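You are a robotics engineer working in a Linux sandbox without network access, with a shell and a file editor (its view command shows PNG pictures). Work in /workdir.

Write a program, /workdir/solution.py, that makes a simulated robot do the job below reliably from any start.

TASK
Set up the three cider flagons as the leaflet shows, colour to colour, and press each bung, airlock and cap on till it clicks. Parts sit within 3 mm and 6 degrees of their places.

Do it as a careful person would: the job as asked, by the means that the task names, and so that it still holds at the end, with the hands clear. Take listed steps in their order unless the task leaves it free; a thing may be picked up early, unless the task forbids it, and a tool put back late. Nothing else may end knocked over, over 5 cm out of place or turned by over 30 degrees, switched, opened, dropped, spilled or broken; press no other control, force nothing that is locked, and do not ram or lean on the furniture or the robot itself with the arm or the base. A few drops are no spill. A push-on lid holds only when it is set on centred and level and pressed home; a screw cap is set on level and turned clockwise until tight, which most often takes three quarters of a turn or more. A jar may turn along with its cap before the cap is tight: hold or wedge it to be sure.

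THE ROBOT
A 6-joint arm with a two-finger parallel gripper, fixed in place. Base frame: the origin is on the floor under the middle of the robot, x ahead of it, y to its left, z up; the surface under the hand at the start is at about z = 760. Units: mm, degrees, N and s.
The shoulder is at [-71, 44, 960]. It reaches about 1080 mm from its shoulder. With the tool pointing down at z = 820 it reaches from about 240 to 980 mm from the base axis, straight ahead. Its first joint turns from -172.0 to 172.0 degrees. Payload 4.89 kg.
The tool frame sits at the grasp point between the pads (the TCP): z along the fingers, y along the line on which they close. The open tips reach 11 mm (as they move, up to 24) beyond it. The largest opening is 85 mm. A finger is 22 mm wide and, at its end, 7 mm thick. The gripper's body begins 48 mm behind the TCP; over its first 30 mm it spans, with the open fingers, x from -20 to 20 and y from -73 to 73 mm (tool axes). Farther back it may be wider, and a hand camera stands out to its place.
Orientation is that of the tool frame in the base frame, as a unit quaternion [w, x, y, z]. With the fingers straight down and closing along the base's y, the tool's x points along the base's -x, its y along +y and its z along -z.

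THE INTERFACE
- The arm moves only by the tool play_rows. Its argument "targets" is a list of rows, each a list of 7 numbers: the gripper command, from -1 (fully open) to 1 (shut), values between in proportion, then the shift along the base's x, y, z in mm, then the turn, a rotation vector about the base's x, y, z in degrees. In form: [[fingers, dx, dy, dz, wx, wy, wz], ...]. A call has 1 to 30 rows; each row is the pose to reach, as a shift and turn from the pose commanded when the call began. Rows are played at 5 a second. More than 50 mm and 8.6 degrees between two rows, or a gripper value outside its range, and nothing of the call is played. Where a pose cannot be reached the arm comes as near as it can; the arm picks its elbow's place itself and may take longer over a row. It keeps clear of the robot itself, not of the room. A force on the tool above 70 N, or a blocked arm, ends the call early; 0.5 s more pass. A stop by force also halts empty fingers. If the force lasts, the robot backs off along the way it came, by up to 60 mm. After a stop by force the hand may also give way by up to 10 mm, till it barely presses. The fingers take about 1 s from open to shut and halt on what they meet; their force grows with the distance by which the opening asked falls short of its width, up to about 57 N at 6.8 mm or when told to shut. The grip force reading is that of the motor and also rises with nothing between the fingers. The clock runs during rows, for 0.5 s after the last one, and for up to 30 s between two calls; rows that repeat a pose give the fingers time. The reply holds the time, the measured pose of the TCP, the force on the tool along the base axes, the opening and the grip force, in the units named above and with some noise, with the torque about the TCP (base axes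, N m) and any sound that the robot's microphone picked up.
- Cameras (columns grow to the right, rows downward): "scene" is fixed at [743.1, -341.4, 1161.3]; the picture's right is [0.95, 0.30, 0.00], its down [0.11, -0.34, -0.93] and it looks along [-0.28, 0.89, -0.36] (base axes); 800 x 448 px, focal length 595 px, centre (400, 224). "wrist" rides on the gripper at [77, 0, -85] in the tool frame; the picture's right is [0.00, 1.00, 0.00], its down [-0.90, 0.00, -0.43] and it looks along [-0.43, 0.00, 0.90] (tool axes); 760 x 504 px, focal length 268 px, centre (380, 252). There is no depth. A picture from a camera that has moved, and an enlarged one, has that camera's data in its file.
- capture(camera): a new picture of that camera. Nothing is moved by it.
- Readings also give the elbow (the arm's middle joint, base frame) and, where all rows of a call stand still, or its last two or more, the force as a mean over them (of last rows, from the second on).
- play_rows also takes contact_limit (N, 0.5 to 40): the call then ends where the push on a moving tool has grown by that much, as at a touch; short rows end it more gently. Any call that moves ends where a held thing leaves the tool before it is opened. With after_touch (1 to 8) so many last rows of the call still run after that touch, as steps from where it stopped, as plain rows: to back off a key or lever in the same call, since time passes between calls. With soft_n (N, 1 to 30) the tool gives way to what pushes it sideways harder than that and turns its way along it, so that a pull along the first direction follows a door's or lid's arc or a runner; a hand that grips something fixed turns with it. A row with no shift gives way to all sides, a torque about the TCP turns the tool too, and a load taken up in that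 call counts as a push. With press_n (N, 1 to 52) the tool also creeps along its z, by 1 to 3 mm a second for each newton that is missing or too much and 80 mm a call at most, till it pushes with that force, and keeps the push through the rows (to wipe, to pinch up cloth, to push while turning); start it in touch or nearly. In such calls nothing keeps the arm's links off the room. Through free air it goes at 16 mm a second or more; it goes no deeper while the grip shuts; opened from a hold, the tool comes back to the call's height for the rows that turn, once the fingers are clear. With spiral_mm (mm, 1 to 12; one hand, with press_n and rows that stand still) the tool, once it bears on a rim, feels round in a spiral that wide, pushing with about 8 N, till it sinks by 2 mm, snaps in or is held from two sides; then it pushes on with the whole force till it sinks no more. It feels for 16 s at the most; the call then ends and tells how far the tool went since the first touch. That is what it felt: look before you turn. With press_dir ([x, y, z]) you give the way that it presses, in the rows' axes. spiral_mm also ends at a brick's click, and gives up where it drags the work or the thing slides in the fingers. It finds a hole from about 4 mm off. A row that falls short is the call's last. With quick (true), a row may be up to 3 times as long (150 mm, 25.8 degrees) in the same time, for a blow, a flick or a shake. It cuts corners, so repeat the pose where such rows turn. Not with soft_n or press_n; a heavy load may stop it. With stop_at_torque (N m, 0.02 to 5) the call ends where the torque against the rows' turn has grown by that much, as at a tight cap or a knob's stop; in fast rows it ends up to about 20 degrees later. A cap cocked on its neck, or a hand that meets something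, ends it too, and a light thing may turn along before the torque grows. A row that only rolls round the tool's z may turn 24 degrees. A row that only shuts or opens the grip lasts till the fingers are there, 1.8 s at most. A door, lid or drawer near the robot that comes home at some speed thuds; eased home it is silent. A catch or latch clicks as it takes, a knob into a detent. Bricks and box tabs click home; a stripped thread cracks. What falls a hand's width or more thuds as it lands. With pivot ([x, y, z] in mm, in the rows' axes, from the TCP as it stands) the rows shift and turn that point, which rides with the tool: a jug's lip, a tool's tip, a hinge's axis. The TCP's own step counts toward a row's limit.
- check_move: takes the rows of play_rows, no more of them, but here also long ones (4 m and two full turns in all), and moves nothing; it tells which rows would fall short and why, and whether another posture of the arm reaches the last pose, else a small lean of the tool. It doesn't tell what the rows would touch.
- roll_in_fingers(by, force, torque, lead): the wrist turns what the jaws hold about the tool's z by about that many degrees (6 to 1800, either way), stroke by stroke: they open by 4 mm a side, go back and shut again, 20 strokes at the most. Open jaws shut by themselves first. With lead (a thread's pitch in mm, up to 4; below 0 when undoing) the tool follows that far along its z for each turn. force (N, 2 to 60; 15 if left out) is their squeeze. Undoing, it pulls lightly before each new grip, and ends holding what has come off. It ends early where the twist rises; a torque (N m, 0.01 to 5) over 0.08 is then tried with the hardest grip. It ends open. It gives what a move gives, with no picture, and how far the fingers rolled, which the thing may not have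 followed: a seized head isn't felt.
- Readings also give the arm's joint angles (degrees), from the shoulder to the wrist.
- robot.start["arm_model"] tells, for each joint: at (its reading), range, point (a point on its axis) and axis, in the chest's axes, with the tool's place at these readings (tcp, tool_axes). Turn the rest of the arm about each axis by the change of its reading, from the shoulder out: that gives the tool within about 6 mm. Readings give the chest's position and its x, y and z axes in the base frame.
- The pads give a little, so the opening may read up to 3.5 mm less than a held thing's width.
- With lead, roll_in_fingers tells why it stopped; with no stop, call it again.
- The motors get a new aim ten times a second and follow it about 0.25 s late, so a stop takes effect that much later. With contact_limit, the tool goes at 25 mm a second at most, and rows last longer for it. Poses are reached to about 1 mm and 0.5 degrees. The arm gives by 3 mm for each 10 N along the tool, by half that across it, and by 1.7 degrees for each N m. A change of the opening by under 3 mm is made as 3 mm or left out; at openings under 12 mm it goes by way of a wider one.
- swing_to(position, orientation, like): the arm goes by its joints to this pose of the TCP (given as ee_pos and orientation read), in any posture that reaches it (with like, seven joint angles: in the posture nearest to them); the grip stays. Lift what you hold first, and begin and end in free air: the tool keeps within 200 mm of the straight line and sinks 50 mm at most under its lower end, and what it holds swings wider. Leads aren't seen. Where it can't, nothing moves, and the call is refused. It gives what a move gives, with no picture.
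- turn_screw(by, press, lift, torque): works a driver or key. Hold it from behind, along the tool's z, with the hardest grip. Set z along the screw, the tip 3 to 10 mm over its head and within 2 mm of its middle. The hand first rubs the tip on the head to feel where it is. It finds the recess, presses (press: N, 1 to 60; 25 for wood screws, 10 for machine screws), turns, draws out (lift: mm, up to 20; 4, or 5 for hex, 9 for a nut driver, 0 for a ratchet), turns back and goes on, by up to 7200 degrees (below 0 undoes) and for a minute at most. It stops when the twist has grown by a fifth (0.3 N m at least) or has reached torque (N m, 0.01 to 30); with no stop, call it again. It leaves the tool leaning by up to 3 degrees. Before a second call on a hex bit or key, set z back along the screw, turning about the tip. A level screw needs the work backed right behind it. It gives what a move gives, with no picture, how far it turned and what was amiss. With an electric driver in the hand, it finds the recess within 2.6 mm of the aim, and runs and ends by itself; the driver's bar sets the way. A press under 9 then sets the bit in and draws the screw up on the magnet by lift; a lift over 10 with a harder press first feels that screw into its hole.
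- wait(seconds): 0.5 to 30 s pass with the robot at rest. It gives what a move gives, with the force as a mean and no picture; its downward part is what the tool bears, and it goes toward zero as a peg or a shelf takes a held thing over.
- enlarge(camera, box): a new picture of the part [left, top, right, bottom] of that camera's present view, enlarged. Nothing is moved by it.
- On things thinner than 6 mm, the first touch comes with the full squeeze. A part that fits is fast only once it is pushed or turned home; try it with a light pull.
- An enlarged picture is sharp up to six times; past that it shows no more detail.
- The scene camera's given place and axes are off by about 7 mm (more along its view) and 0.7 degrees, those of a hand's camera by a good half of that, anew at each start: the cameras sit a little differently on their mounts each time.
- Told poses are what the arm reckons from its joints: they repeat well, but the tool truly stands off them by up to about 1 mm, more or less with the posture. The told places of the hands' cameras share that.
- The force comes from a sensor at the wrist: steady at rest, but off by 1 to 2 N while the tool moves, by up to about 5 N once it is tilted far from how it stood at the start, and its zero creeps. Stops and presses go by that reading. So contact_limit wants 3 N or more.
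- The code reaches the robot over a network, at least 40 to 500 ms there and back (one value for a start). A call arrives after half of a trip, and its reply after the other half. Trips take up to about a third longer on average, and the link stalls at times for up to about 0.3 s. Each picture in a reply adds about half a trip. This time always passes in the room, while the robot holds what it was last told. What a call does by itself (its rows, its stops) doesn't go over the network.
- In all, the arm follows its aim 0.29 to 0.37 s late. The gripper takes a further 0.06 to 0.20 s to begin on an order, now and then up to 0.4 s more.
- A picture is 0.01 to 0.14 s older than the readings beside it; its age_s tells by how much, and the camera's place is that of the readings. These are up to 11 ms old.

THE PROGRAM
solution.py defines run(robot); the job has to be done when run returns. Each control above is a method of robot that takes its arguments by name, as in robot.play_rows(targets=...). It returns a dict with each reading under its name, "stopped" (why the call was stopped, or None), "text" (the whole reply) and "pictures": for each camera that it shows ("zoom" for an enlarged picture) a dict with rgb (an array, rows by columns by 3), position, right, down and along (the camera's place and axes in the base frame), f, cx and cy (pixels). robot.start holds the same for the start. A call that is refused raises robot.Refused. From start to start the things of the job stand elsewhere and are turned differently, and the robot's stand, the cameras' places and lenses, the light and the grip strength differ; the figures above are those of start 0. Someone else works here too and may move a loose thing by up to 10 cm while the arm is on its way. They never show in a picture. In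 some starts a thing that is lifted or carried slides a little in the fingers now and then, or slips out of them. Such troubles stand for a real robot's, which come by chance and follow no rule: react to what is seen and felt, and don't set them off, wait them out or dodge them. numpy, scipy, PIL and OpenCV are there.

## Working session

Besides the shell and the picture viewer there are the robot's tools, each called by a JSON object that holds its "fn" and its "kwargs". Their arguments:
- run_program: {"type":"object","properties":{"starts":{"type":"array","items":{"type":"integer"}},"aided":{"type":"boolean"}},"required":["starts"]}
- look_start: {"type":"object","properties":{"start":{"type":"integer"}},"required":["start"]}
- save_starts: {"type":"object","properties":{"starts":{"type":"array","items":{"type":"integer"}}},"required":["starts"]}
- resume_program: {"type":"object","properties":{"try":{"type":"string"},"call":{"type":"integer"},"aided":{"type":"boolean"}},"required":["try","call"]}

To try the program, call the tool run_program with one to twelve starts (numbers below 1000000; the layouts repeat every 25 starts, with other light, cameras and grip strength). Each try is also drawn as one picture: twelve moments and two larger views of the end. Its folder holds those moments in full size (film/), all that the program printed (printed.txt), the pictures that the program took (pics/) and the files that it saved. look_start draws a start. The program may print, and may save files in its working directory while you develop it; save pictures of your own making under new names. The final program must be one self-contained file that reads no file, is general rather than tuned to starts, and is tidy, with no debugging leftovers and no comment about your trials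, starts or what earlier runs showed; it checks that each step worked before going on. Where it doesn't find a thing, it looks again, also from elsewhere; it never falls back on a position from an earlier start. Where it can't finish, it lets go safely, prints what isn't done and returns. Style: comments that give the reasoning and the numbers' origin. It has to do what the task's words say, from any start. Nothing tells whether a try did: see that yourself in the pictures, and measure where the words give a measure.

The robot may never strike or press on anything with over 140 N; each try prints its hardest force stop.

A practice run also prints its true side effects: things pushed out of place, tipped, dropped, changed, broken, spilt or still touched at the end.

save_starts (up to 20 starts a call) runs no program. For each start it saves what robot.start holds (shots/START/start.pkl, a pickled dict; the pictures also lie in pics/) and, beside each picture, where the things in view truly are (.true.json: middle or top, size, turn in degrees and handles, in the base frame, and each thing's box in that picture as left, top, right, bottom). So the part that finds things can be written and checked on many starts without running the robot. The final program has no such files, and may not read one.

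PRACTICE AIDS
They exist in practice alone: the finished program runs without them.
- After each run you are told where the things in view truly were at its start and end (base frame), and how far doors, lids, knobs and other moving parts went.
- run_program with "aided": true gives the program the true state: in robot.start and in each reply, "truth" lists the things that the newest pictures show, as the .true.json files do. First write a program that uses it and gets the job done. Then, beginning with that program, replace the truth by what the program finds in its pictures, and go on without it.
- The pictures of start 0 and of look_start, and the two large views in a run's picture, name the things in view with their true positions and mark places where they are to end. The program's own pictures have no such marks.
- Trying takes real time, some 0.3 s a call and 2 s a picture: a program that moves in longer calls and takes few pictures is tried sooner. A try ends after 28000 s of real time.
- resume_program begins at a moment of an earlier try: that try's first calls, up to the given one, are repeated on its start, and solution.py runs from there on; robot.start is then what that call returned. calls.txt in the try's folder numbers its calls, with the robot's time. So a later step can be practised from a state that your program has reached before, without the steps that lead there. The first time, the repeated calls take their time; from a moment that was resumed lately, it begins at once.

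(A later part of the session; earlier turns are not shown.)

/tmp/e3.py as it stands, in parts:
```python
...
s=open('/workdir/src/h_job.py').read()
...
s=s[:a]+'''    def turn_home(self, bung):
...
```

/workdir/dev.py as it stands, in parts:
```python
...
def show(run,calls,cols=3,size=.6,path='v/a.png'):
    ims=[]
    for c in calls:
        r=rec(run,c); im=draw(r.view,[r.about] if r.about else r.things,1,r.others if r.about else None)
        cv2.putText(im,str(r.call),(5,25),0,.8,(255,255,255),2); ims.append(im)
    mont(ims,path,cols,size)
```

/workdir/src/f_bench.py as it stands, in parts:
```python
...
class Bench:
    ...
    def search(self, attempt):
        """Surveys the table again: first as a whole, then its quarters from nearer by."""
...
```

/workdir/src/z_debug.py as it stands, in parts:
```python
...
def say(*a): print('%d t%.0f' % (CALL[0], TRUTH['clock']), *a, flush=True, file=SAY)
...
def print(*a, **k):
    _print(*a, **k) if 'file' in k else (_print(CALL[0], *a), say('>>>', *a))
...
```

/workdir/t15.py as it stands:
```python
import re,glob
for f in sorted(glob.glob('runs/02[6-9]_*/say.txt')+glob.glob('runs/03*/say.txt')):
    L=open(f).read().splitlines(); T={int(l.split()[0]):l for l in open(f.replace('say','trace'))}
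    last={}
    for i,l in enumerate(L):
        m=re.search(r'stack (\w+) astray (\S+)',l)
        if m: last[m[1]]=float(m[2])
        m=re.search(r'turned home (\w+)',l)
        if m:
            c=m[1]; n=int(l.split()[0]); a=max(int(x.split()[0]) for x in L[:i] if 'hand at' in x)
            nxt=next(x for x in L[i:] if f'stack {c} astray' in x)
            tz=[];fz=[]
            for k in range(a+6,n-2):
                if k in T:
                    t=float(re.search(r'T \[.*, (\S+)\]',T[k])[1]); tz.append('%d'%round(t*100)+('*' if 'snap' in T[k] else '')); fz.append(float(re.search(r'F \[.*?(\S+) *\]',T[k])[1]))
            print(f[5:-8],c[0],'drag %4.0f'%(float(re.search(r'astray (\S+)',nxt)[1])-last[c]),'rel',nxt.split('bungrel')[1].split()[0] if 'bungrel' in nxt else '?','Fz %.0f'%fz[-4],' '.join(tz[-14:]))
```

{"fn": "run_program", "kwargs": {"starts": [12,17,18,19,20,21,22,23], "aided": true}}

```text
start 12: the program ran to its end; ended at 1814 s after 816 calls; force stops 0; side effects: none; picture: runs/031_start12/film.png
truly, at the start (base frame, mm): stoneware flagon middle [425.0, 677.0, 807.0], turned 81.0 degrees; stoneware flagon middle [557.0, 792.0, 807.0], turned 26.0 degrees; stoneware flagon middle [327.0, 537.0, 807.0], turned -12.0 degrees; bung middle [471.0, 522.0, 753.0], turned 87.0 degrees; airlock middle [558.0, 403.0, 756.0], turned 162.0 degrees; dust cap middle [755.0, 276.0, 746.0], turned 94.0 degrees; bung middle [500.0, 444.0, 753.0], turned 10.0 degrees; airlock middle [633.0, 699.0, 756.0], turned 147.0 degrees; dust cap middle [634.0, 258.0, 746.0], turned 145.0 degrees; bung middle [448.0, 351.0, 753.0], turned 98.0 degrees; airlock middle [892.0, 344.0, 756.0], turned -168.0 degrees; dust cap middle [705.0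, 336.0, 746.0], turned -75.0 degrees; apple middle [105.0, 630.0, 792.0], turned 130.0 degrees; apple middle [169.0, 694.0, 791.0], turned -145.0 degrees; apple middle [41.0, 567.0, 793.0], turned -153.0 degrees; quince middle [258.0, 774.0, 801.0], turned 44.0 degrees
truly, at the end (base frame, mm): stoneware flagon middle [575.0, 637.0, 813.0], turned -45.0 degrees; stoneware flagon middle [653.0, 560.0, 813.0], turned -45.0 degrees; stoneware flagon middle [728.0, 484.0, 813.0], turned -41.0 degrees; bung middle [575.0, 637.0, 881.0], turned 40.0 degrees; airlock middle [575.0, 637.0, 907.0], turned -46.0 degrees; dust cap middle [575.0, 637.0, 940.0], turned -11.0 degrees; bung middle [653.0, 560.0, 881.0], turned 40.0 degrees; airlock middle [653.0, 560.0, 907.0], turned -55.0 degrees; dust cap middle [653.0, 560.0, 940.0], turned 103.0 degrees; bung middle [728.0, 484.0, 881.0], turned 45.0 degrees; airlock middle [728.0, 484.0, 907.0], turned -82.0 degrees; dust cap middle [728.0, 484.0, 940.0], turned -120.0 degrees
truly, parts that move: right balance pan turns from -10 (shut) to 10 (open) degrees: 0 at the start, 0 to 0 on the way, 0 at the end; left balance pan turns from -10 (shut) to 10 (open) degrees: 0 at the start, 0 to 0 on the way, 0 at the end
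68 Trying again: stopped in row 20: the held thing left the tool; the commanded pose is now the measured one
816 All three flagons are set up.
816 end t 1814 cpu 101

start 17: the program ran to its end; ended at 2280 s after 1194 calls; force stops 0; side effects: none; picture: runs/031_start17/film.png
truly, at the start (base frame, mm): stoneware flagon middle [270.0, -728.0, 807.0], turned 54.0 degrees; stoneware flagon middle [149.0, -596.0, 807.0], turned 31.0 degrees; stoneware flagon middle [408.0, -882.0, 807.0], turned -120.0 degrees; bung middle [411.0, -407.0, 753.0], turned 77.0 degrees; airlock middle [337.0, -470.0, 757.0], turned -132.0 degrees; dust cap middle [649.0, -753.0, 746.0], turned 4.0 degrees; bung middle [563.0, -630.0, 753.0], turned 85.0 degrees; airlock middle [427.0, -542.0, 762.0], turned 115.0 degrees; dust cap middle [492.0, -787.0, 746.0], turned 76.0 degrees; bung middle [689.0, -550.0, 753.0], turned 148.0 degrees; airlock middle [615.0, -312.0, 756.0], turned -72.0 degrees; dust cap middle [353.0, -795.0, 746.0], turned -148.0 degrees; tumbler middle [-28.0, -735.0, 808.0], turned 45.0 degrees; tumbler middle [-113.0, -778.0, 808.0], turned 45.0 degrees; cider flagons leaflet middle [285.0, -335.0, 873.0], turned 45.0 degrees
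truly, at the end (base frame, mm): stoneware flagon middle [352.0, -625.0, 813.0], turned 46.0 degrees; stoneware flagon middle [430.0, -549.0, 813.0], turned 46.0 degrees; stoneware flagon middle [506.0, -472.0, 813.0], turned 42.0 degrees; bung middle [352.0, -625.0, 881.0], turned 138.0 degrees; airlock middle [352.0, -625.0, 907.0], turned 129.0 degrees; dust cap middle [352.0, -625.0, 940.0], turned 165.0 degrees; bung middle [430.0, -549.0, 881.0], turned -140.0 degrees; airlock middle [430.0, -549.0, 907.0], turned -103.0 degrees; dust cap middle [430.0, -549.0, 940.0], turned -149.0 degrees; bung middle [688.0, -512.0, 753.0], turned 143.0 degrees; airlock middle [615.0, -312.0, 756.0], turned -72.0 degrees; dust cap middle [353.0, -795.0, 746.0], turned -148.0 degrees; airlock stand middle [578.0, -387.0, 755.0], turned 45.0 degrees; cider flagons leaflet middle [285.0, -335.0, 873.0], turned 45.0 degrees
truly, parts that move: left balance pan turns from -10 (shut) to 10 (open) degrees: 0 at the start, 0 to 0 on the way, 0 at the end; balance beam turns from 0 (shut) to 8 (open) degrees: -0 at the start, -0 to -0 on the way, -0 at the end
132 Trying again: the yellow airlock is no longer where it was seen
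315 Trying again: the red bung has not clicked
547 Trying again: the blue bung does not find its way in
613 Trying again: the blue bung does not find its way in
680 Trying again: the blue bung does not find its way in
746 Trying again: the blue bung does not find its way in
812 Trying again: the blue bung does not find its way in
878 Trying again: the blue bung does not find its way in
915 Trying again: the blue bung has slid too far in the fingers
955 Trying again: the blue bung has slid too far in the fingers
1017 Trying again: the yellow airlock is no longer where it was seen
1194 Not done: the blue bung is not in place; the blue airlock is not in place; the blue cap is not in place.
1194 end t 2280 cpu 216

start 18: the program ran to its end; ended at 1642 s after 761 calls; force stops 1, the hardest at 70 N; side effects: none; picture: runs/031_start18/film.png
truly, at the start (base frame, mm): stoneware flagon middle [403.0, 661.0, 807.0], turned -32.0 degrees; stoneware flagon middle [494.0, 790.0, 807.0], turned 93.0 degrees; stoneware flagon middle [350.0, 510.0, 807.0], turned 97.0 degrees; bung middle [506.0, 451.0, 753.0], turned 25.0 degrees; airlock middle [839.0, 292.0, 756.0], turned 17.0 degrees; dust cap middle [722.0, 589.0, 746.0], turned 150.0 degrees; bung middle [607.0, 700.0, 753.0], turned 128.0 degrees; airlock middle [778.0, 507.0, 756.0], turned -131.0 degrees; dust cap middle [515.0, 281.0, 746.0], turned -66.0 degrees; bung middle [737.0, 259.0, 753.0], turned -123.0 degrees; airlock middle [601.0, 328.0, 756.0], turned 39.0 degrees; dust cap middle [551.0, 402.0, 746.0], turned 47.0 degrees; apple middle [70.0, 594.0, 792.0], turned 130.0 degrees; apple middle [133.0, 659.0, 791.0], turned -145.0 degrees; right balance pan middle [18.0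, 795.0, 877.0], turned to 0.0 degrees (shut -10.0, open 10.0); apple middle [6.0, 532.0, 793.0], turned -153.0 degrees
truly, at the end (base frame, mm): stoneware flagon middle [541.0, 603.0, 813.0], turned -45.0 degrees; stoneware flagon middle [617.0, 526.0, 813.0], turned -44.0 degrees; stoneware flagon middle [695.0, 449.0, 813.0], turned -44.0 degrees; bung middle [541.0, 603.0, 881.0], turned 131.0 degrees; airlock middle [541.0, 603.0, 907.0], turned 164.0 degrees; dust cap middle [541.0, 603.0, 940.0], turned -60.0 degrees; bung middle [617.0, 526.0, 881.0], turned -138.0 degrees; airlock middle [617.0, 526.0, 907.0], turned -54.0 degrees; dust cap middle [617.0, 526.0, 940.0], turned -111.0 degrees; bung middle [695.0, 449.0, 881.0], turned 132.0 degrees; airlock middle [695.0, 449.0, 907.0], turned -60.0 degrees; dust cap middle [695.0, 450.0, 940.0], turned -57.0 degrees
truly, parts that move: right balance pan turns from -10 (shut) to 10 (open) degrees: 0 at the start, 0 to 0 on the way, 0 at the end; left balance pan turns from -10 (shut) to 10 (open) degrees: 0 at the start, 0 to 0 on the way, 0 at the end
761 All three flagons are set up.
761 end t 1642 cpu 102

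start 19: the program ran to its end; ended at 1766 s after 866 calls; force stops 0; side effects: none; picture: runs/031_start19/film.png
truly, at the start (base frame, mm): stoneware flagon middle [406.0, 389.0, 807.0], turned 160.0 degrees; stoneware flagon middle [524.0, 847.0, 807.0], turned 72.0 degrees; stoneware flagon middle [288.0, 561.0, 807.0], turned -112.0 degrees; bung middle [350.0, 466.0, 753.0], turned -166.0 degrees; airlock middle [651.0, 622.0, 756.0], turned -40.0 degrees; dust cap middle [507.0, 287.0, 746.0], turned 51.0 degrees; bung middle [410.0, 750.0, 753.0], turned 100.0 degrees; airlock middle [854.0, 349.0, 756.0], turned 59.0 degrees; dust cap middle [600.0, 282.0, 746.0], turned -54.0 degrees; bung middle [603.0, 688.0, 753.0], turned 103.0 degrees; airlock middle [714.0, 568.0, 756.0], turned -50.0 degrees; dust cap middle [479.0, 472.0, 746.0], turned -131.0 degrees; apple middle [98.0, 694.0, 791.0], turned -145.0 degrees; quince middle [187.0, 774.0, 801.0], turned 44.0 degrees
truly, at the end (base frame, mm): stoneware flagon middle [506.0, 638.0, 813.0], turned -43.0 degrees; stoneware flagon middle [582.0, 562.0, 813.0], turned -44.0 degrees; stoneware flagon middle [659.0, 486.0, 813.0], turned -44.0 degrees; bung middle [506.0, 638.0, 881.0], turned 134.0 degrees; airlock middle [506.0, 638.0, 907.0], turned 129.0 degrees; dust cap middle [506.0, 638.0, 940.0], turned -130.0 degrees; bung middle [582.0, 562.0, 881.0], turned -138.0 degrees; airlock middle [582.0, 562.0, 907.0], turned 19.0 degrees; dust cap middle [582.0, 562.0, 940.0], turned 37.0 degrees; bung middle [659.0, 486.0, 881.0], turned 46.0 degrees; airlock middle [659.0, 486.0, 907.0], turned -38.0 degrees; dust cap middle [659.0, 486.0, 940.0], turned 19.0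 degrees
truly, parts that move: left balance pan turns from -10 (shut) to 10 (open) degrees: 0 at the start, 0 to 0 on the way, 0 at the end
526 Trying again: stopped in row 11: the held thing left the tool; the commanded pose is now the measured one
718 Trying again: stopped in row 11: the held thing left the tool; the commanded pose is now the measured one
866 All three flagons are set up.
866 end t 1766 cpu 144

start 20: the program ran to its end; ended at 1611 s after 759 calls; force stops 0; side effects: none; picture: runs/031_start20/film.png
truly, at the start (base frame, mm): stoneware flagon middle [465.0, 679.0, 807.0], turned -106.0 degrees; stoneware flagon middle [598.0, 862.0, 807.0], turned -3.0 degrees; stoneware flagon middle [453.0, 495.0, 807.0], turned -60.0 degrees; bung middle [599.0, 511.0, 753.0], turned -18.0 degrees; airlock middle [691.0, 705.0, 760.0], turned 73.0 degrees; dust cap middle [834.0, 592.0, 746.0], turned -115.0 degrees; bung middle [633.0, 391.0, 753.0], turned -125.0 degrees; airlock middle [743.0, 430.0, 763.0], turned -118.0 degrees; dust cap middle [658.0, 474.0, 746.0], turned 123.0 degrees; bung middle [543.0, 539.0, 753.0], turned 4.0 degrees; airlock middle [751.0, 299.0, 756.0], turned 0.0 degrees; dust cap middle [356.0, 621.0, 746.0], turned -17.0 degrees; apple middle [204.0, 729.0, 791.0], turned -145.0 degrees; apple middle [141.0, 665.0, 792.0], turned 130.0 degrees; quince middle [293.0, 810.0, 801.0], turned 44.0 degrees
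truly, at the end (base frame, mm): stoneware flagon middle [611.0, 673.0, 813.0], turned -45.0 degrees; stoneware flagon middle [689.0, 597.0, 813.0], turned -46.0 degrees; stoneware flagon middle [764.0, 519.0, 813.0], turned -45.0 degrees; bung middle [611.0, 673.0, 881.0], turned -48.0 degrees; airlock middle [611.0, 673.0, 907.0], turned -64.0 degrees; dust cap middle [611.0, 673.0, 940.0], turned 21.0 degrees; bung middle [689.0, 597.0, 881.0], turned -49.0 degrees; airlock middle [689.0, 597.0, 907.0], turned -90.0 degrees; dust cap middle [689.0, 597.0, 940.0], turned 63.0 degrees; bung middle [764.0, 519.0, 881.0], turned -47.0 degrees; airlock middle [764.0, 519.0, 907.0], turned -120.0 degrees; dust cap middle [764.0, 519.0, 940.0], turned 133.0 degrees; airlock stand middle [851.0, 448.0, 755.0], turned -45.0 degrees
truly, parts that move: left balance pan turns from -10 (shut) to 10 (open) degrees: 0 at the start, 0 to 0 on the way, 0 at the end; balance beam turns from 0 (shut) to 8 (open) degrees: -0 at the start, -0 to -0 on the way, -0 at the end
759 All three flagons are set up.
759 end t 1611 cpu 98

start 21: the program ran to its end; ended at 1414 s after 723 calls; force stops 0; side effects: none; picture: runs/031_start21/film.png
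truly, at the start (base frame, mm): stoneware flagon middle [473.0, 739.0, 807.0], turned -38.0 degrees; stoneware flagon middle [598.0, 855.0, 807.0], turned 53.0 degrees; stoneware flagon middle [344.0, 601.0, 807.0], turned 142.0 degrees; bung middle [442.0, 579.0, 753.0], turned 174.0 degrees; airlock middle [519.0, 344.0, 756.0], turned -85.0 degrees; dust cap middle [615.0, 252.0, 746.0], turned -54.0 degrees; bung middle [597.0, 731.0, 753.0], turned -62.0 degrees; airlock middle [890.0, 518.0, 756.0], turned 86.0 degrees; dust cap middle [495.0, 432.0, 746.0], turned 42.0 degrees; bung middle [718.0, 650.0, 753.0], turned -124.0 degrees; airlock middle [900.0, 301.0, 756.0], turned -103.0 degrees; dust cap middle [617.0, 373.0, 746.0], turned -27.0 degrees; apple middle [41.0, 567.0, 793.0], turned -153.0 degrees; apple middle [106.0, 630.0, 792.0], turned 130.0 degrees; right balance pan middle [53.0, 831.0, 877.0], turned to 0.0 degrees (shut -10.0, open 10.0); apple middle [169.0, 694.0, 791.0], turned -145.0 degrees
truly, at the end (base frame, mm): stoneware flagon middle [576.0, 637.0, 813.0], turned -45.0 degrees; stoneware flagon middle [652.0, 560.0, 813.0], turned -46.0 degrees; stoneware flagon middle [728.0, 484.0, 813.0], turned -46.0 degrees; bung middle [576.0, 637.0, 881.0], turned 132.0 degrees; airlock middle [576.0, 637.0, 907.0], turned -76.0 degrees; dust cap middle [576.0, 637.0, 940.0], turned -100.0 degrees; bung middle [652.0, 560.0, 881.0], turned -140.0 degrees; airlock middle [652.0, 560.0, 907.0], turned 75.0 degrees; dust cap middle [652.0, 560.0, 940.0], turned -169.0 degrees; bung middle [728.0, 484.0, 881.0], turned 132.0 degrees; airlock middle [728.0, 484.0, 907.0], turned -105.0 degrees; dust cap middle [728.0, 484.0, 940.0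], turned -87.0 degrees
truly, parts that move: right balance pan turns from -10 (shut) to 10 (open) degrees: 0 at the start, 0 to 0 on the way, 0 at the end; left balance pan turns from -10 (shut) to 10 (open) degrees: 0 at the start, 0 to 0 on the way, 0 at the end
723 All three flagons are set up.
723 end t 1414 cpu 96

start 22: the program ran to its end; ended at 1693 s after 738 calls; force stops 0; side effects: none; picture: runs/031_start22/film.png
truly, at the start (base frame, mm): stoneware flagon middle [433.0, 672.0, 807.0], turned -38.0 degrees; stoneware flagon middle [547.0, 818.0, 807.0], turned 78.0 degrees; stoneware flagon middle [323.0, 526.0, 807.0], turned -16.0 degrees; bung middle [715.0, 620.0, 753.0], turned -68.0 degrees; airlock middle [704.0, 320.0, 756.0], turned -30.0 degrees; dust cap middle [541.0, 488.0, 746.0], turned -70.0 degrees; bung middle [488.0, 424.0, 753.0], turned 99.0 degrees; airlock middle [899.0, 350.0, 756.0], turned -113.0 degrees; dust cap middle [584.0, 316.0, 746.0], turned -73.0 degrees; bung middle [591.0, 420.0, 753.0], turned -75.0 degrees; airlock middle [749.0, 201.0, 756.0], turned -71.0 degrees; dust cap middle [460.0, 539.0, 746.0], turned 78.0 degrees; apple middle [105.0, 630.0, 792.0], turned 130.0 degrees; apple middle [169.0, 694.0, 791.0], turned -145.0 degrees; apple middle [41.0, 567.0, 793.0], turned -153.0 degrees; quince middle [258.0, 774.0, 801.0], turned 44.0 degrees
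truly, at the end (base frame, mm): stoneware flagon middle [576.0, 638.0, 813.0], turned -46.0 degrees; stoneware flagon middle [653.0, 562.0, 813.0], turned -45.0 degrees; stoneware flagon middle [729.0, 485.0, 813.0], turned -44.0 degrees; bung middle [576.0, 638.0, 881.0], turned -143.0 degrees; airlock middle [577.0, 638.0, 907.0], turned -180.0 degrees; dust cap middle [577.0, 638.0, 940.0], turned -70.0 degrees; bung middle [653.0, 562.0, 881.0], turned -140.0 degrees; airlock middle [653.0, 562.0, 907.0], turned -54.0 degrees; dust cap middle [653.0, 562.0, 940.0], turned -118.0 degrees; bung middle [729.0, 485.0, 881.0], turned -136.0 degrees; airlock middle [729.0, 485.0, 907.0], turned 62.0 degrees; dust cap middle [729.0, 485.0, 940.0], turned 78.0 degrees
truly, parts that move: right balance pan turns from -10 (shut) to 10 (open) degrees: 0 at the start, 0 to 0 on the way, 0 at the end; left balance pan turns from -10 (shut) to 10 (open) degrees: 0 at the start, 0 to 0 on the way, 0 at the end
513 Trying again: the blue airlock is no longer where it was seen
738 All three flagons are set up.
738 end t 1692 cpu 93

start 23: the program ran to its end; ended at 1828 s after 774 calls; force stops 1, the hardest at 70 N; side effects: none; picture: runs/031_start23/film.png
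truly, at the start (base frame, mm): stoneware flagon middle [782.0, 271.0, 807.0], turned 96.0 degrees; stoneware flagon middle [914.0, 251.0, 807.0], turned -76.0 degrees; stoneware flagon middle [594.0, 219.0, 807.0], turned -128.0 degrees; bung middle [901.0, -17.0, 753.0], turned 30.0 degrees; airlock middle [915.0, 73.0, 756.0], turned -96.0 degrees; dust cap middle [650.0, -11.0, 746.0], turned 167.0 degrees; bung middle [690.0, 209.0, 753.0], turned -139.0 degrees; airlock middle [821.0, -87.0, 781.0], turned -37.0 degrees; dust cap middle [559.0, -22.0, 746.0], turned 34.0 degrees; bung middle [642.0, -122.0, 753.0], turned 125.0 degrees; airlock middle [795.0, -9.0, 763.0], turned -50.0 degrees; dust cap middle [619.0, 52.0, 746.0], turned 100.0 degrees
truly, at the end (base frame, mm): stoneware flagon middle [807.0, 94.0, 813.0], turned -89.0 degrees; stoneware flagon middle [809.0, -14.0, 813.0], turned -91.0 degrees; stoneware flagon middle [809.0, -122.0, 813.0], turned -90.0 degrees; bung middle [807.0, 94.0, 881.0], turned -2.0 degrees; airlock middle [807.0, 94.0, 907.0], turned -66.0 degrees; dust cap middle [807.0, 94.0, 940.0], turned 136.0 degrees; bung middle [809.0, -14.0, 881.0], turned 176.0 degrees; airlock middle [809.0, -14.0, 907.0], turned 118.0 degrees; dust cap middle [809.0, -14.0, 940.0], turned 34.0 degrees; bung middle [809.0, -122.0, 881.0], turned 86.0 degrees; airlock middle [809.0, -122.0, 907.0], turned -99.0 degrees; dust cap middle [809.0, -122.0, 940.0], turned 85.0 degrees
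truly, parts that move: left balance pan turns from -10 (shut) to 10 (open) degrees: 0 at the start, 0 to 0 on the way, 0 at the end; balance beam turns from 0 (shut) to 8 (open) degrees: -0 at the start, -0 to -0 on the way, -0 at the end
774 All three flagons are set up.
774 end t 1828 cpu 112
```

```bash
cd /workdir
cut -c1-190 runs/031_start17/say.txt | awk '$1>=470 && $1<=640'
```

```text
485 t1032   label 1.00 yellow err [-0.2 -0.1  0.9] tilt 0/0 label -2 bungrel -6
485 t1032   stack yellow astray -1.0 err [-0.2 -0.1  0.9] tilt 0/0 label -2 bungrel -6 [ 0.9 -0.6  6. ]
491 t1042 inspect blue bung at [ 183.7 -183.9   13. ] err [-0.4  0.6  0.4] tilt 0/0 m0.83 
491 t1042   take cost 1.6 lean 0/0 open 49/49
502 t1067   held gap 23.5/21N m0.89 moved [ 1.   0.3 -1.2] [ 0.  -0.4  0. ] err [-1.  -0.3  1.7] tilt 0/0
504 t1072   held gap 23.5/20N m0.89 moved [ 0.3  0.1 -0.5] [ 0.  -0.3 -0. ] err [-1.1 -0.4  1.7] tilt 0/1
507 t1077   sunk to 12.8 F [-0.2  0.4  1.4] gap 28.8 stack [109.5   0.2] err [-0.   0.3  0.9]
511 t1083   held gap 28.8/43N m0.90 moved [-0.  -0.  -0.3] [-0. -0.  0.] err [-0.8 -0.3  1.6] tilt 0/1
515 t1088   sunk to 13.3 F [-0.4  0.6 -0.2] gap 28.8 stack [109.5   0.1] err [0.1 0.3 0.9] ti
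519 t1095   held gap 28.8/44N m0.90 moved [ 0.1 -0.  -0.1] [-0.   0.2  0. ] err [-0.8 -0.2  1.7] tilt 0/1
523 t1100   sunk to 13.6 F [-0.7  0.1  0.2] gap 28.8 stack [108.7   0. ] err [-0.4  0.6  0.9]
527 t1106   held gap 28.3/44N m0.88 moved [ 0.2  0.  -0.2] [-0.  -0.1  0. ] err [-1.4 -0.6  2.7] tilt 0/1
530 t1111   sunk to 13.3 F [ 0.  -0.3  0.9] gap 28.3 stack [108.8  -0. ] err [-0.4  0.6  0.9]
534 t1117   held gap 28.3/44N m0.87 moved [ 0.   0.  -0.1] [-0. -0.  0.] err [-1.7 -0.2  2.2] tilt 0/1
537 t1121   sunk to 13.6 F [ 1.  -1.7  1.9] gap 28.3 stack [108.7   0.4] err [ 0.3 -0.1  0.9]
541 t1128   held gap 28.3/44N m0.85 moved [ 0.5  0.  -0.1] [-0.   0.5  0. ] err [-1.2  0.1  2.8] tilt 1/3
545 t1133   sunk to 13.8 F [-0.2 -0.2 -0.2] gap 28.3 stack [108.6   0.7] err [-0.  -0.   0.9]
547 t1137 >>> Trying again: the blue bung does not find its way in
547 t1137 PUT ASIDE blue bung
547 t1137   replanned 22 0.1
549 t1141   held gap 28.3/44N m0.85 moved [ 0.1  0.  -0.1] [-0.   0.1  0. ] err [-1.9 -0.5  2.6] tilt 0/3
552 t1148   sunk to 2.5 F [0.2 0.  0.2] gap 28.3 stack [108.6   0.7] err [-0.   1.   0.9]
560 t1161 inspect blue bung at [ 208.6 -150.9   13. ] err [-0.   0.5  0.4] tilt 0/0 m0.84 
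560 t1161   take cost 1.6 lean 0/0 open 49/49
569 t1178   held gap 23.3/22N m0.87 moved [ 1.1  0.3 -1.3] [ 0.  -0.4  0. ] err [-1.1 -0.6  1.1] tilt 1/0
571 t1183   held gap 23.3/22N m0.90 moved [ 0.4  0.1 -0.6] [-0.  -0.3  0. ] err [-1.4 -0.4  1.9] tilt 0/1
575 t1189   sunk to 12.8 F [0.3 0.  0.9] gap 28.3 stack [108.3   0.6] err [-0.1  0.7  0.9]
579 t1195   held gap 28.3/47N m0.90 moved [ 0.3  0.  -0.5] [-0.   0.1  0. ] err [-1.6 -0.   2.6] tilt 0/2
582 t1200   sunk to 13.2 F [ 0.  -0.2  1. ] gap 28.3 stack [109.    0.2] err [-0.3 -0.1  0.9]
586 t1206   held gap 28.3/47N m0.90 moved [ 0.2  0.  -0.2] [-0. -0.  0.] err [-1.9 -0.1  2.3] tilt 0/1
589 t1210   sunk to 14.3 F [-0.3  0.   0.5] gap 28.3 stack [109.4   0.7] err [-0.4  0.5  0.9]
593 t1216   held gap 28.3/47N m0.90 moved [ 0.  0. -0.] [-0.   0.1  0. ] err [-1.5  0.   2.3] tilt 0/2
596 t1221   sunk to 13.8 F [ 1.  -0.1  0.7] gap 28.3 stack [109.4   0.7] err [-0.5  0.6  0.9]
600 t1227   held gap 28.3/48N m0.90 moved [ 0.1 -0.  -0.1] [-0.  0.  0.] err [-1.4 -0.3  3. ] tilt 0/2
603 t1232   sunk to 13.9 F [-0.4 -2.4  1.7] gap 28.3 stack [108.9   1. ] err [0.1 0.4 0.9] ti
607 t1238   held gap 28.3/47N m0.89 moved [ 0.2 -0.  -0.1] [-0.   0.2  0. ] err [-1.1 -0.6  2.2] tilt 0/2
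611 t1243   sunk to 13.7 F [-0.3  0.1  1.1] gap 28.3 stack [108.9   0.9] err [0.1 0.4 0.9] ti
613 t1247 >>> Trying again: the blue bung does not find its way in
613 t1247 PUT ASIDE blue bung
613 t1247   replanned 23 0.0
615 t1252   held gap 28.3/47N m0.87 moved [ 0. -0. -0.] [-0.   0.1  0. ] err [-1.9 -0.1  2.2] tilt 0/2
618 t1258   sunk to 2.7 F [0.  0.1 0.9] gap 28.3 stack [108.9   0.9] err [-0.9  0.4  0.9]
626 t1270 inspect blue bung at [ 208.2 -151.9   13. ] err [-0.7  0.6  0.3] tilt 0/0 m0.82 
626 t1270   take cost 1.6 lean 0/0 open 49/49
635 t1286   held gap 23.3/22N m0.86 moved [ 1.2  0.2 -1. ] [ 0.  -0.4  0. ] err [-0.9  0.2  1.4] tilt 1/0
637 t1291   held gap 23.3/21N m0.90 moved [ 0.3  0.1 -0.5] [-0.  -0.3 -0. ] err [-0.8 -0.3  2.1] tilt 1/0
640 t1296   sunk to 13.0 F [-0.3 -0.7  0.5] gap 28.3 stack [109.2   0.5] err [-0.4  0.3  0.9]
```

```bash
cd /workdir; python t15.py | grep ^031; grep -h "70 N\|force" runs/031_start18/say.txt runs/031_start23/say.txt | cut -c1-220
```

```text
412 t904    ! ['heard: snap'] stopped in row 3: the force on the tool passed its limit at 70 N (the readings are from after the stop); the commanded pose is now the measured one F [-0.1, 0.9, 1.2]
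342 t854    ! ['heard: snap'] stopped in row 3: the force on the tool passed its limit at 70 N (the readings are from after the stop); the commanded pose is now the measured one F [-1.5, 0.2, 3.1]Traceback (most recent call last):
  File "/workdir/t15.py", line 16, in <module>
    print(f[5:-8],c[0],'drag %4.0f'%(float(re.search(r'astray (\S+)',nxt)[1])-last[c]),'rel',nxt.split('bungrel')[1].split()[0] if 'bungrel' in nxt else '?','Fz %.0f'%fz[-4],' '.join(tz[-14:]))
                                                                                                                                                                       ~~^^^^
IndexError: list index out of range
```

```bash
cd /workdir; python - <<'E'
from dev import *
show('031_start17',[489,491,502,504,505,511,512,519,520],3,.66)
E
awk '$1>=503 && $1<=524' runs/031_start17/trace.txt | cut -c1-200; grep -n "blue" runs/031_start17/say.txt | cut -c1-170 | head -20
```

```text
503 t1072.1 n18 d [-181.5   78.5  127.6] at [ 507.5 -471.   981. ] miss [ 0.3  0.3 -0.1] F [-0.2  0.1 -0.4] T [-0.01, -0.01, 0.02] gap 23.5/20  
506 t1074.8 n7 d [  0.5   0.2 -56.5] at [ 507.9 -470.9  924.2] miss [ 0.2  0.3 -0.5] F [-0.1  0.1 -0.2] T [-0.04, -0.06, 0.03] gap 28.3/42  
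507 t1076.6 n15 d [  0.   0. -30.] at [ 507.4 -471.5  918.5] miss [-0.3 -0.3 23.8] F [-0.2  0.4  1.4] T [0.01, -0.03, 0.02] gap 28.8/44 6.0 stopped in row 6: the force on the tool changed by as much a
508 t1078.2 n5 d [ 0.  0. 12.] at [ 508.2 -471.1  930.8] miss [0.8 0.4 0.3] F [-0.1  0.3 -0.8] T [-0.03, -0.05, 0.0] gap 28.8/45  
509 t1080.3 n7 d [ 0.  0. 63.] at [ 508.1 -471.1  993. ] miss [ 0.7  0.4 -0.5] F [-0.1  0.4 -0.5] T [-0.07, -0.06, 0.0] gap 28.8/45  
510 t1082.8 n9 d [  0.3   0.3 -12.8] at [ 507.8 -470.8  980.6] miss [ 0.1  0.4 -0.1] F [ 0.1 -0.1 -0.1] T [0.01, -0.01, 0.02] gap 28.8/43  
513 t1085.5 n7 d [  0.1  -0.  -56.3] at [ 508.4 -470.7  924.4] miss [0.6 0.5 0. ] F [ 0.1 -0.  -0.1] T [-0.08, -0.03, 0.03] gap 28.8/45  
514 t1086.6 n2 d [-0.5 -0.3 -0. ] at [ 507.5 -471.   924.1] miss [ 0.2  0.5 -0.2] F [ 0.2 -0.2 -0.1] T [0.01, 0.0, 0.02] gap 28.8/45  
515 t1088.4 n15 d [  0.   0. -30.] at [ 507.7 -471.5  918.7] miss [ 0.4  0.  24.3] F [-0.4  0.6 -0.2] T [-0.09, -0.08, 0.01] gap 28.8/44 6.0 stopped in row 6: the force on the tool changed by as much 
516 t1090.0 n5 d [ 0.  0. 12.] at [ 508.  -470.6  930.4] miss [ 0.3  0.9 -0.3] F [-0.   0.1 -0.7] T [-0.02, -0.02, 0.0] gap 28.8/45  
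517 t1092.1 n7 d [ 0.  0. 63.] at [ 507.9 -470.5  993.3] miss [ 0.2  1.  -0.4] F [ 0.1 -0.  -0.5] T [0.02, -0.02, 0.0] gap 28.8/44  
518 t1094.6 n9 d [  0.1   0.3 -13.3] at [ 507.9 -470.6  979.6] miss [ 0.1  0.6 -0.8] F [-0.1 -0.1 -0. ] T [-0.02, -0.1, 0.02] gap 28.8/44  
521 t1097.3 n7 d [  1.3  -0.6 -56.1] at [ 509.2 -471.2  924. ] miss [ 0.1  0.6 -0.3] F [-0.1  0.  -0.1] T [-0.01, -0.1, 0.02] gap 28.8/44  
522 t1098.4 n2 d [-0.1 -0.4  0.2] at [ 509.2 -471.2  924. ] miss [ 0.2  1.  -0.5] F [-0.2  0.2 -0.1] T [-0.03, -0.07, 0.03] gap 28.8/44  
523 t1100.1 n16 d [  0.    0.  -30.2] at [ 509.  -471.5  918.9] miss [ 0.   0.7 24.6] F [-0.7  0.1  0.2] T [-0.03, -0.06, 0.04] gap 28.8/44 6.0 stopped in row 6: the force on the tool changed by as mu
524 t1101.7 n5 d [ 0.  0. 12.] at [ 509.4 -471.7  930.9] miss [ 0.4 -0.2  0. ] F [-0.   0.  -0.6] T [0.04, -0.01, 0.0] gap 28.3/45  
3:18 t42   label 1.00 blue err [ 1.1 -0.8  1.6] tilt 0/0 label 1
52:240 t575   label 1.00 blue err [-0.2  0.8  0.9] tilt 0/0 label -1
53:240 t575 inspect blue flagon at [-249.5 -219.8   67.5] err [-0.2  0.8  0.9] tilt 0/0 label -1 m0.91 
58:265 t625   label 1.00 blue err [-0.1  0.3  0.9] tilt 0/0 label -2
59:265 t625   stack blue astray -1.2 err [-0.1  0.3  0.9] tilt 0/0 label -2 [109.4   0.2   6. ]
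106:491 t1042 inspect blue bung at [ 183.7 -183.9   13. ] err [-0.4  0.6  0.4] tilt 0/0 m0.83 
121:547 t1137 >>> Trying again: the blue bung does not find its way in
122:547 t1137 PUT ASIDE blue bung
126:560 t1161 inspect blue bung at [ 208.6 -150.9   13. ] err [-0.   0.5  0.4] tilt 0/0 m0.84 
141:613 t1247 >>> Trying again: the blue bung does not find its way in
142:613 t1247 PUT ASIDE blue bung
146:626 t1270 inspect blue bung at [ 208.2 -151.9   13. ] err [-0.7  0.6  0.3] tilt 0/0 m0.82 
161:680 t1356 >>> Trying again: the blue bung does not find its way in
162:680 t1356 PUT ASIDE blue bung
166:692 t1379 inspect blue bung at [ 209.6 -156.8   13. ] err [-0.2  0.1  0.3] tilt 0/0 m0.85 
181:746 t1465 >>> Trying again: the blue bung does not find its way in
182:746 t1465 PUT ASIDE blue bung
186:759 t1488 inspect blue bung at [ 208.9 -156.8   12.9] err [0.3 0.6 0.3] tilt 0/0 m0.84 
201:812 t1573 >>> Trying again: the blue bung does not find its way in
202:812 t1573 PUT ASIDE blue bung
```

View /workdir/v/a.png

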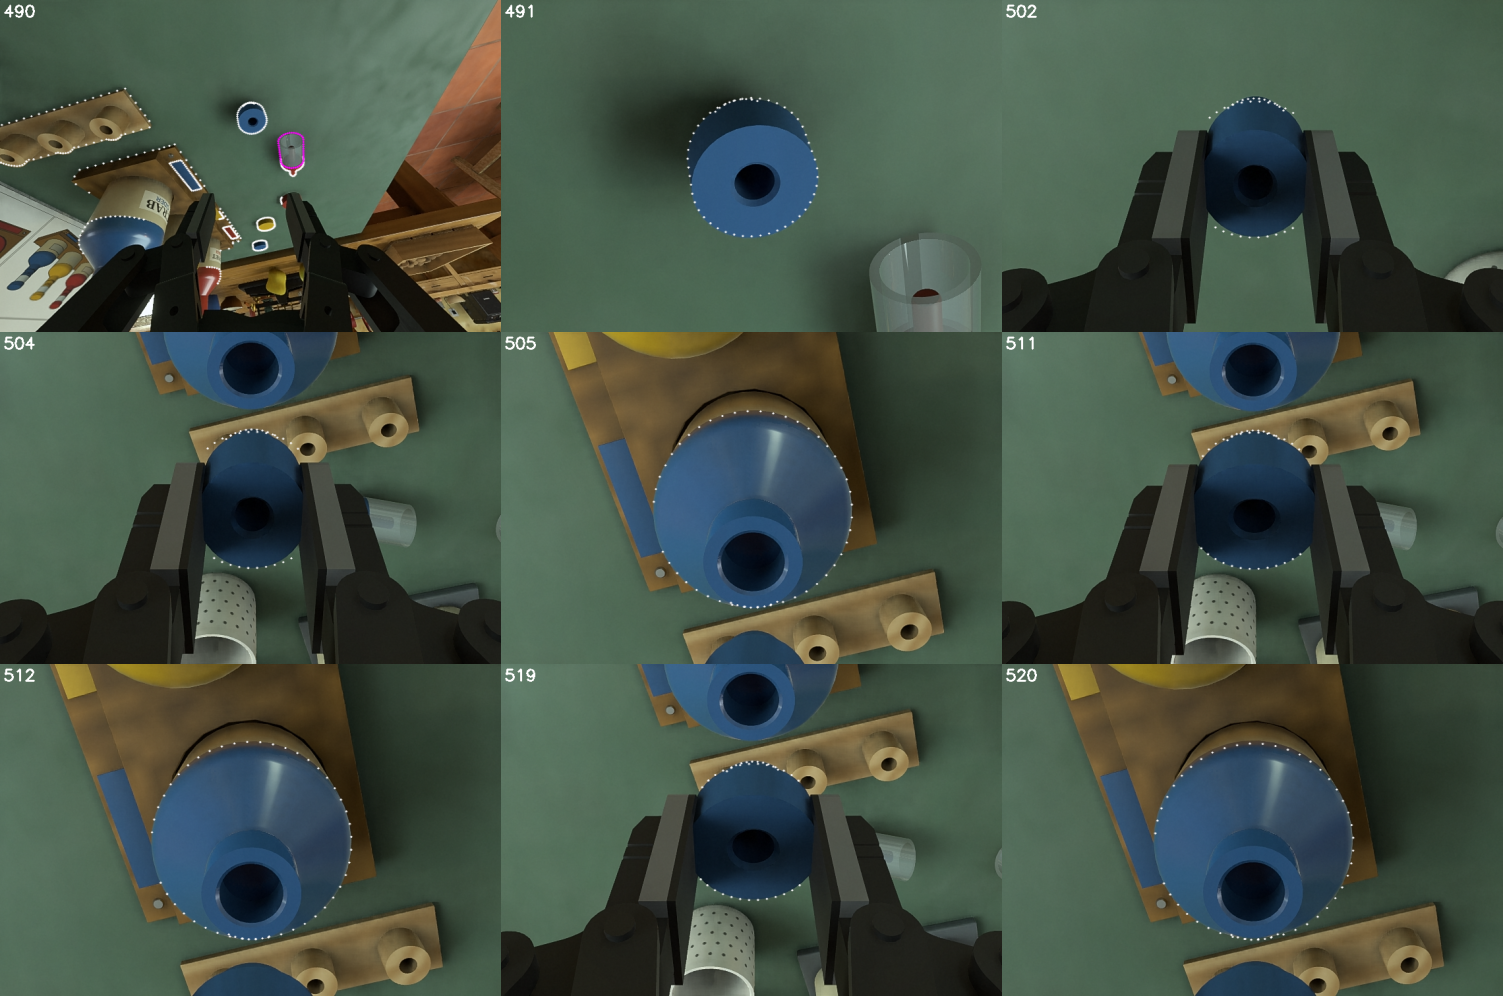

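```bash
cd /workdir; cat > t21.py <<'E'
import re,glob,numpy as np
np.set_printoptions(precision=1,suppress=True,linewidth=200)
A=lambda s:np.array(s.split(),float)
S={}
for f in sorted(glob.glob('runs/02[78]_*/say.txt')+glob.glob('runs/03[1-9]*/say.txt')):
    kind=None;n=0
    for l in open(f):
        m=re.search(r'inspect (\w+) (\w+) at \[.*?\] err \[(.*?)\]',l)
        if m: kind=m[2]; e0=A(m[3])
        if 'take cost' in l: n=0; lean=l.split('lean ')[1].split('/')[0]
        m=re.search(r'held gap (\S+)/.* moved \[(.*?)\] \[.*?\] err \[(.*?)\]',l)
        if m:
            S.setdefault((kind,min(n,3),int(lean)>10),[]).append([*A(m[2]),A(m[3])[2]-e0[2],float(m[1])]); n+=1
for k in sorted(S): v=np.array(S[k]); print(k,len(v),'median',np.median(v,axis=0),'mad',1.5*np.median(abs(v-np.median(v,axis=0)),axis=0))
E
python t21.py; grep -h -A3 "bung at" runs/02[78]*/say.txt runs/031*/say.txt >/dev/null; python - <<'E'
import re,glob
out=[]
for f in sorted(glob.glob('/workdir/runs/02[78]_*/say.txt')+glob.glob('/workdir/runs/031*/say.txt')):
    kind=None; s=''
    for l in open(f):
        m=re.search(r'inspect (\w+) (\w+) at',l)
        if m: kind=m[2]; s+=' |' if kind=='bung' else ''
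        m=re.search(r'(sunk|pushed) to (\S+)',l)
        if m and kind=='bung': s+=' '+m[1][0]+m[2]
        if 'snap' in l and kind=='bung': s+='*'
        if 'passed its limit' in l: s+='!!'
    print(f[14:-8],s[:230])
E
```

```text
('airlock', 0, False) 10 median [ 0.2  0.  -0.1  0.2 31.6] mad [0.4 0.2 0.5 0.8 0.1]
('airlock', 0, True) 96 median [ 0.1  0.1 -0.4  0.6 31.7] mad [0.4 0.3 0.4 0.6 0.3]
('airlock', 1, False) 10 median [ 0.   0.   0.   0.3 31.6] mad [0.2 0.  0.2 0.6 0.1]
('airlock', 1, True) 93 median [ 0.   0.   0.   0.  31.7] mad [0.2 0.  0.2 0.8 0.1]
('airlock', 2, True) 10 median [-0.1  0.   0.2  0.  31.6] mad [0.2 0.1 0.2 0.8 0.6]
('airlock', 3, True) 16 median [ 0.1  0.   0.   0.5 31.6] mad [0.2 0.  0.2 0.8 0.1]
('bung', 0, False) 78 median [ 0.6  0.  -0.6  0.6 23.3] mad [0.6 0.2 0.6 0.6 0.8]
('bung', 0, True) 12 median [ 0.6  0.1 -0.9  1.  23.6] mad [0.5 0.1 0.2 0.1 0.8]
('bung', 1, False) 78 median [ 0.1  0.  -0.2  0.9 23.2] mad [0.2 0.2 0.3 1.  0.7]
('bung', 1, True) 12 median [ 0.1  0.  -0.2  1.1 23.6] mad [0.3 0.2 0.3 0.5 0.8]
('bung', 2, False) 14 median [ 0.2  0.  -0.6  1.6 28.3] mad [0.3 0.  0.3 1.3 0. ]
('bung', 3, False) 36 median [ 0.1  0.  -0.1  2.3 28.3] mad [0.2 0.  0.  0.7 0. ]
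('cap', 0, False) 60 median [ 0.2  0.1 -0.3 -0.1 39.6] mad [0.5 0.3 0.3 0.5 0.2]
('cap', 0, True) 21 median [ 0.   0.  -0.3 -0.4 39.9] mad [0.4 0.2 0.3 0.5 0.2]
('cap', 1, False) 60 median [ 0.1  0.  -0.1 -0.1 39.6] mad [0.2 0.2 0.2 0.6 0.2]
('cap', 1, True) 20 median [ 0.   0.  -0.1 -0.4 39.8] mad [0.2 0.  0.1 0.4 0.2]
('cap', 2, False) 4 median [-0.1  0.  -0.2 -0.1 39.6] mad [0.1 0.  0.1 0.1 0. ]
('cap', 2, True) 1 median [-0.3  0.   0.1 -0.7 39.6] mad [0. 0. 0. 0. 0.]
('cap', 3, False) 2 median [ 0.1  0.1 -0.1 -0.  39.6] mad [0.1 0.1 0.1 0.2 0. ]
('cap', 3, True) 2 median [ 0.   0.  -0.2 -0.1 39.6] mad [0.  0.  0.1 0.  0. ]
('flagon', 0, False) 50 median [ 0.5  0.1  0.1 -0.6 33.9] mad [0.5 0.2 0.5 0.5 0.3]
('flagon', 0, True) 23 median [ 0.4  0.1 -0.1 -0.7 33.3] mad [0.2 0.2 0.8 1.  1.1]
('flagon', 1, False) 49 median [ 0.1  0.   0.1 -0.7 33.9] mad [0.  0.2 0.2 0.5 0.3]
('flagon', 1, True) 23 median [ 0.1  0.   0.  -0.5 33.3] mad [0.3 0.2 0.2 0.6 1.1]
('flagon', 2, False) 5 median [ 0.4  0.   0.  -0.1 33.9] mad [0.2 0.  0.2 1.5 0.3]
('flagon', 2, True) 1 median [ 0.1  0.   0.1 -0.6 33.3] mad [0. 0. 0. 0. 0.]
('flagon', 3, False) 7 median [ 0.4  0.   0.   0.1 33.9] mad [0.3 0.  0.3 0.3 0. ]
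027_start0  | s0.4 s-0.6* | s11.2* p-0.5 s-0.7 | s11.4* p-1.9 s0.2
027_start2  | s0.4 s-0.7* | s9.8 p-2.6 s0.6 s-0.9* | s0.7 s-2.2*
027_start3  | s0.1 s-0.9* | s0.9 s-0.9* | s10.9 p-2.6 s1.0 | s-0.1 s-0.8*
027_start4  | s-0.2 s-1.1* | s10.3 p1.2 s1.4 | s8.6 p-3.2 s11.3 p-0.2 s1.0** | s10.6 p-3.3 s0.2 | s10.8 p1.9* s-0.2
027_start5  | s11.2 p3.1 s0.9 s-0.7* | s0.0 s-0.7* | s11.3* p-1.9 s-0.8
027_start6  | s0.7 s-1.0* | s0.4 s-0.9* | s1.5 s-1.0*
027_start7  | s10.3* p-0.2 s-0.5 | s-0.0 s-0.7* | s11.2* p-0.8 s-0.3
027_start9  | | | | | s1.7 | s1.9 s-1.2* | s1.4 s-1.1* | s1.7 s-1.4*
028_start10  | s0.6 | s10.6 p1.4 s-0.9* | s11.4 p6.5 s5.7*!! p-0.9 s-1.0 | s11.4* p0.1 s-1.1
028_start11  | s6.2* p-0.0 s-0.8* | s9.4 p0.8 s-1.2* | s-0.2 s-1.0*
028_start12  | s0.0 s-0.8* | s0.4 s-0.8* | | s-0.5 | s-1.3 | s-0.1 s12.2 | s12.3 | | s12.2 |
028_start14  | s1.6 | s1.7 s-0.7* | s0.7 s-0.8** | s1.3 s-0.7*
028_start15  | s0.3 | s1.5 s0.1* | s0.4 s-0.1* | s0.4 s-0.1*
028_start16  | s1.0 | s10.1 p0.5 s-0.2* | s-0.2 s-0.5** | s10.2* p-0.9 s-0.3
028_start3  | s1.6 | s0.6 s-1.0* | s0.7 s-0.9* | s-0.3 s-0.9*
028_start4  | s11.8 p-0.2 s-1.1* | s9.9* p0.6 s-1.0* | s-0.0 s-0.8*
031_start12  | s0.1 s-0.9* | s0.2 s-0.7* | s0.9 s-0.8*
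031_start17  | s0.7 s-0.8* | s-0.4* | s0.3 s-0.7* | s12.8 s13.3 s13.6 s13.3 s13.6 s13.8 s2.5 | s12.8 s13.2 s14.3 s13.8 s13.9 s13.7 s2.7 | s13.0 s13.5 s14.5 s13.7 s14.3 s13.9 s2.7 | s13.2 s13.7 s14.5 s13.7 s14.3 s13.7 s2.8 | s13.3 s14.0 s14.2 
031_start18  | s-0.5 s-0.3* | s0.7 s-0.2* | s9.7 p3.1 s4.5*!! p-0.2 s-0.3
031_start19  | s0.5 s-0.7* | s1.4 s-0.8* | s10.8 p0.9 s-0.6*
031_start20  | s1.1 s-1.0* | s11.2 p0.8 s-1.0* | s-0.2 s-0.8*
031_start21  | s0.8 s-0.3* | s10.0* p0.2 s-0.4 | s0.7 s-0.2*
031_start22  | s10.6 p5.8 s5.4* p-0.9 s-0.9 | s0.4 s-1.1* | s0.9 s-1.0*
031_start23  | s1.2 s-1.1* | s11.6 p6.1 s5.4*!! p-1.1 s-1.2 | s0.3 s-1.1**
```

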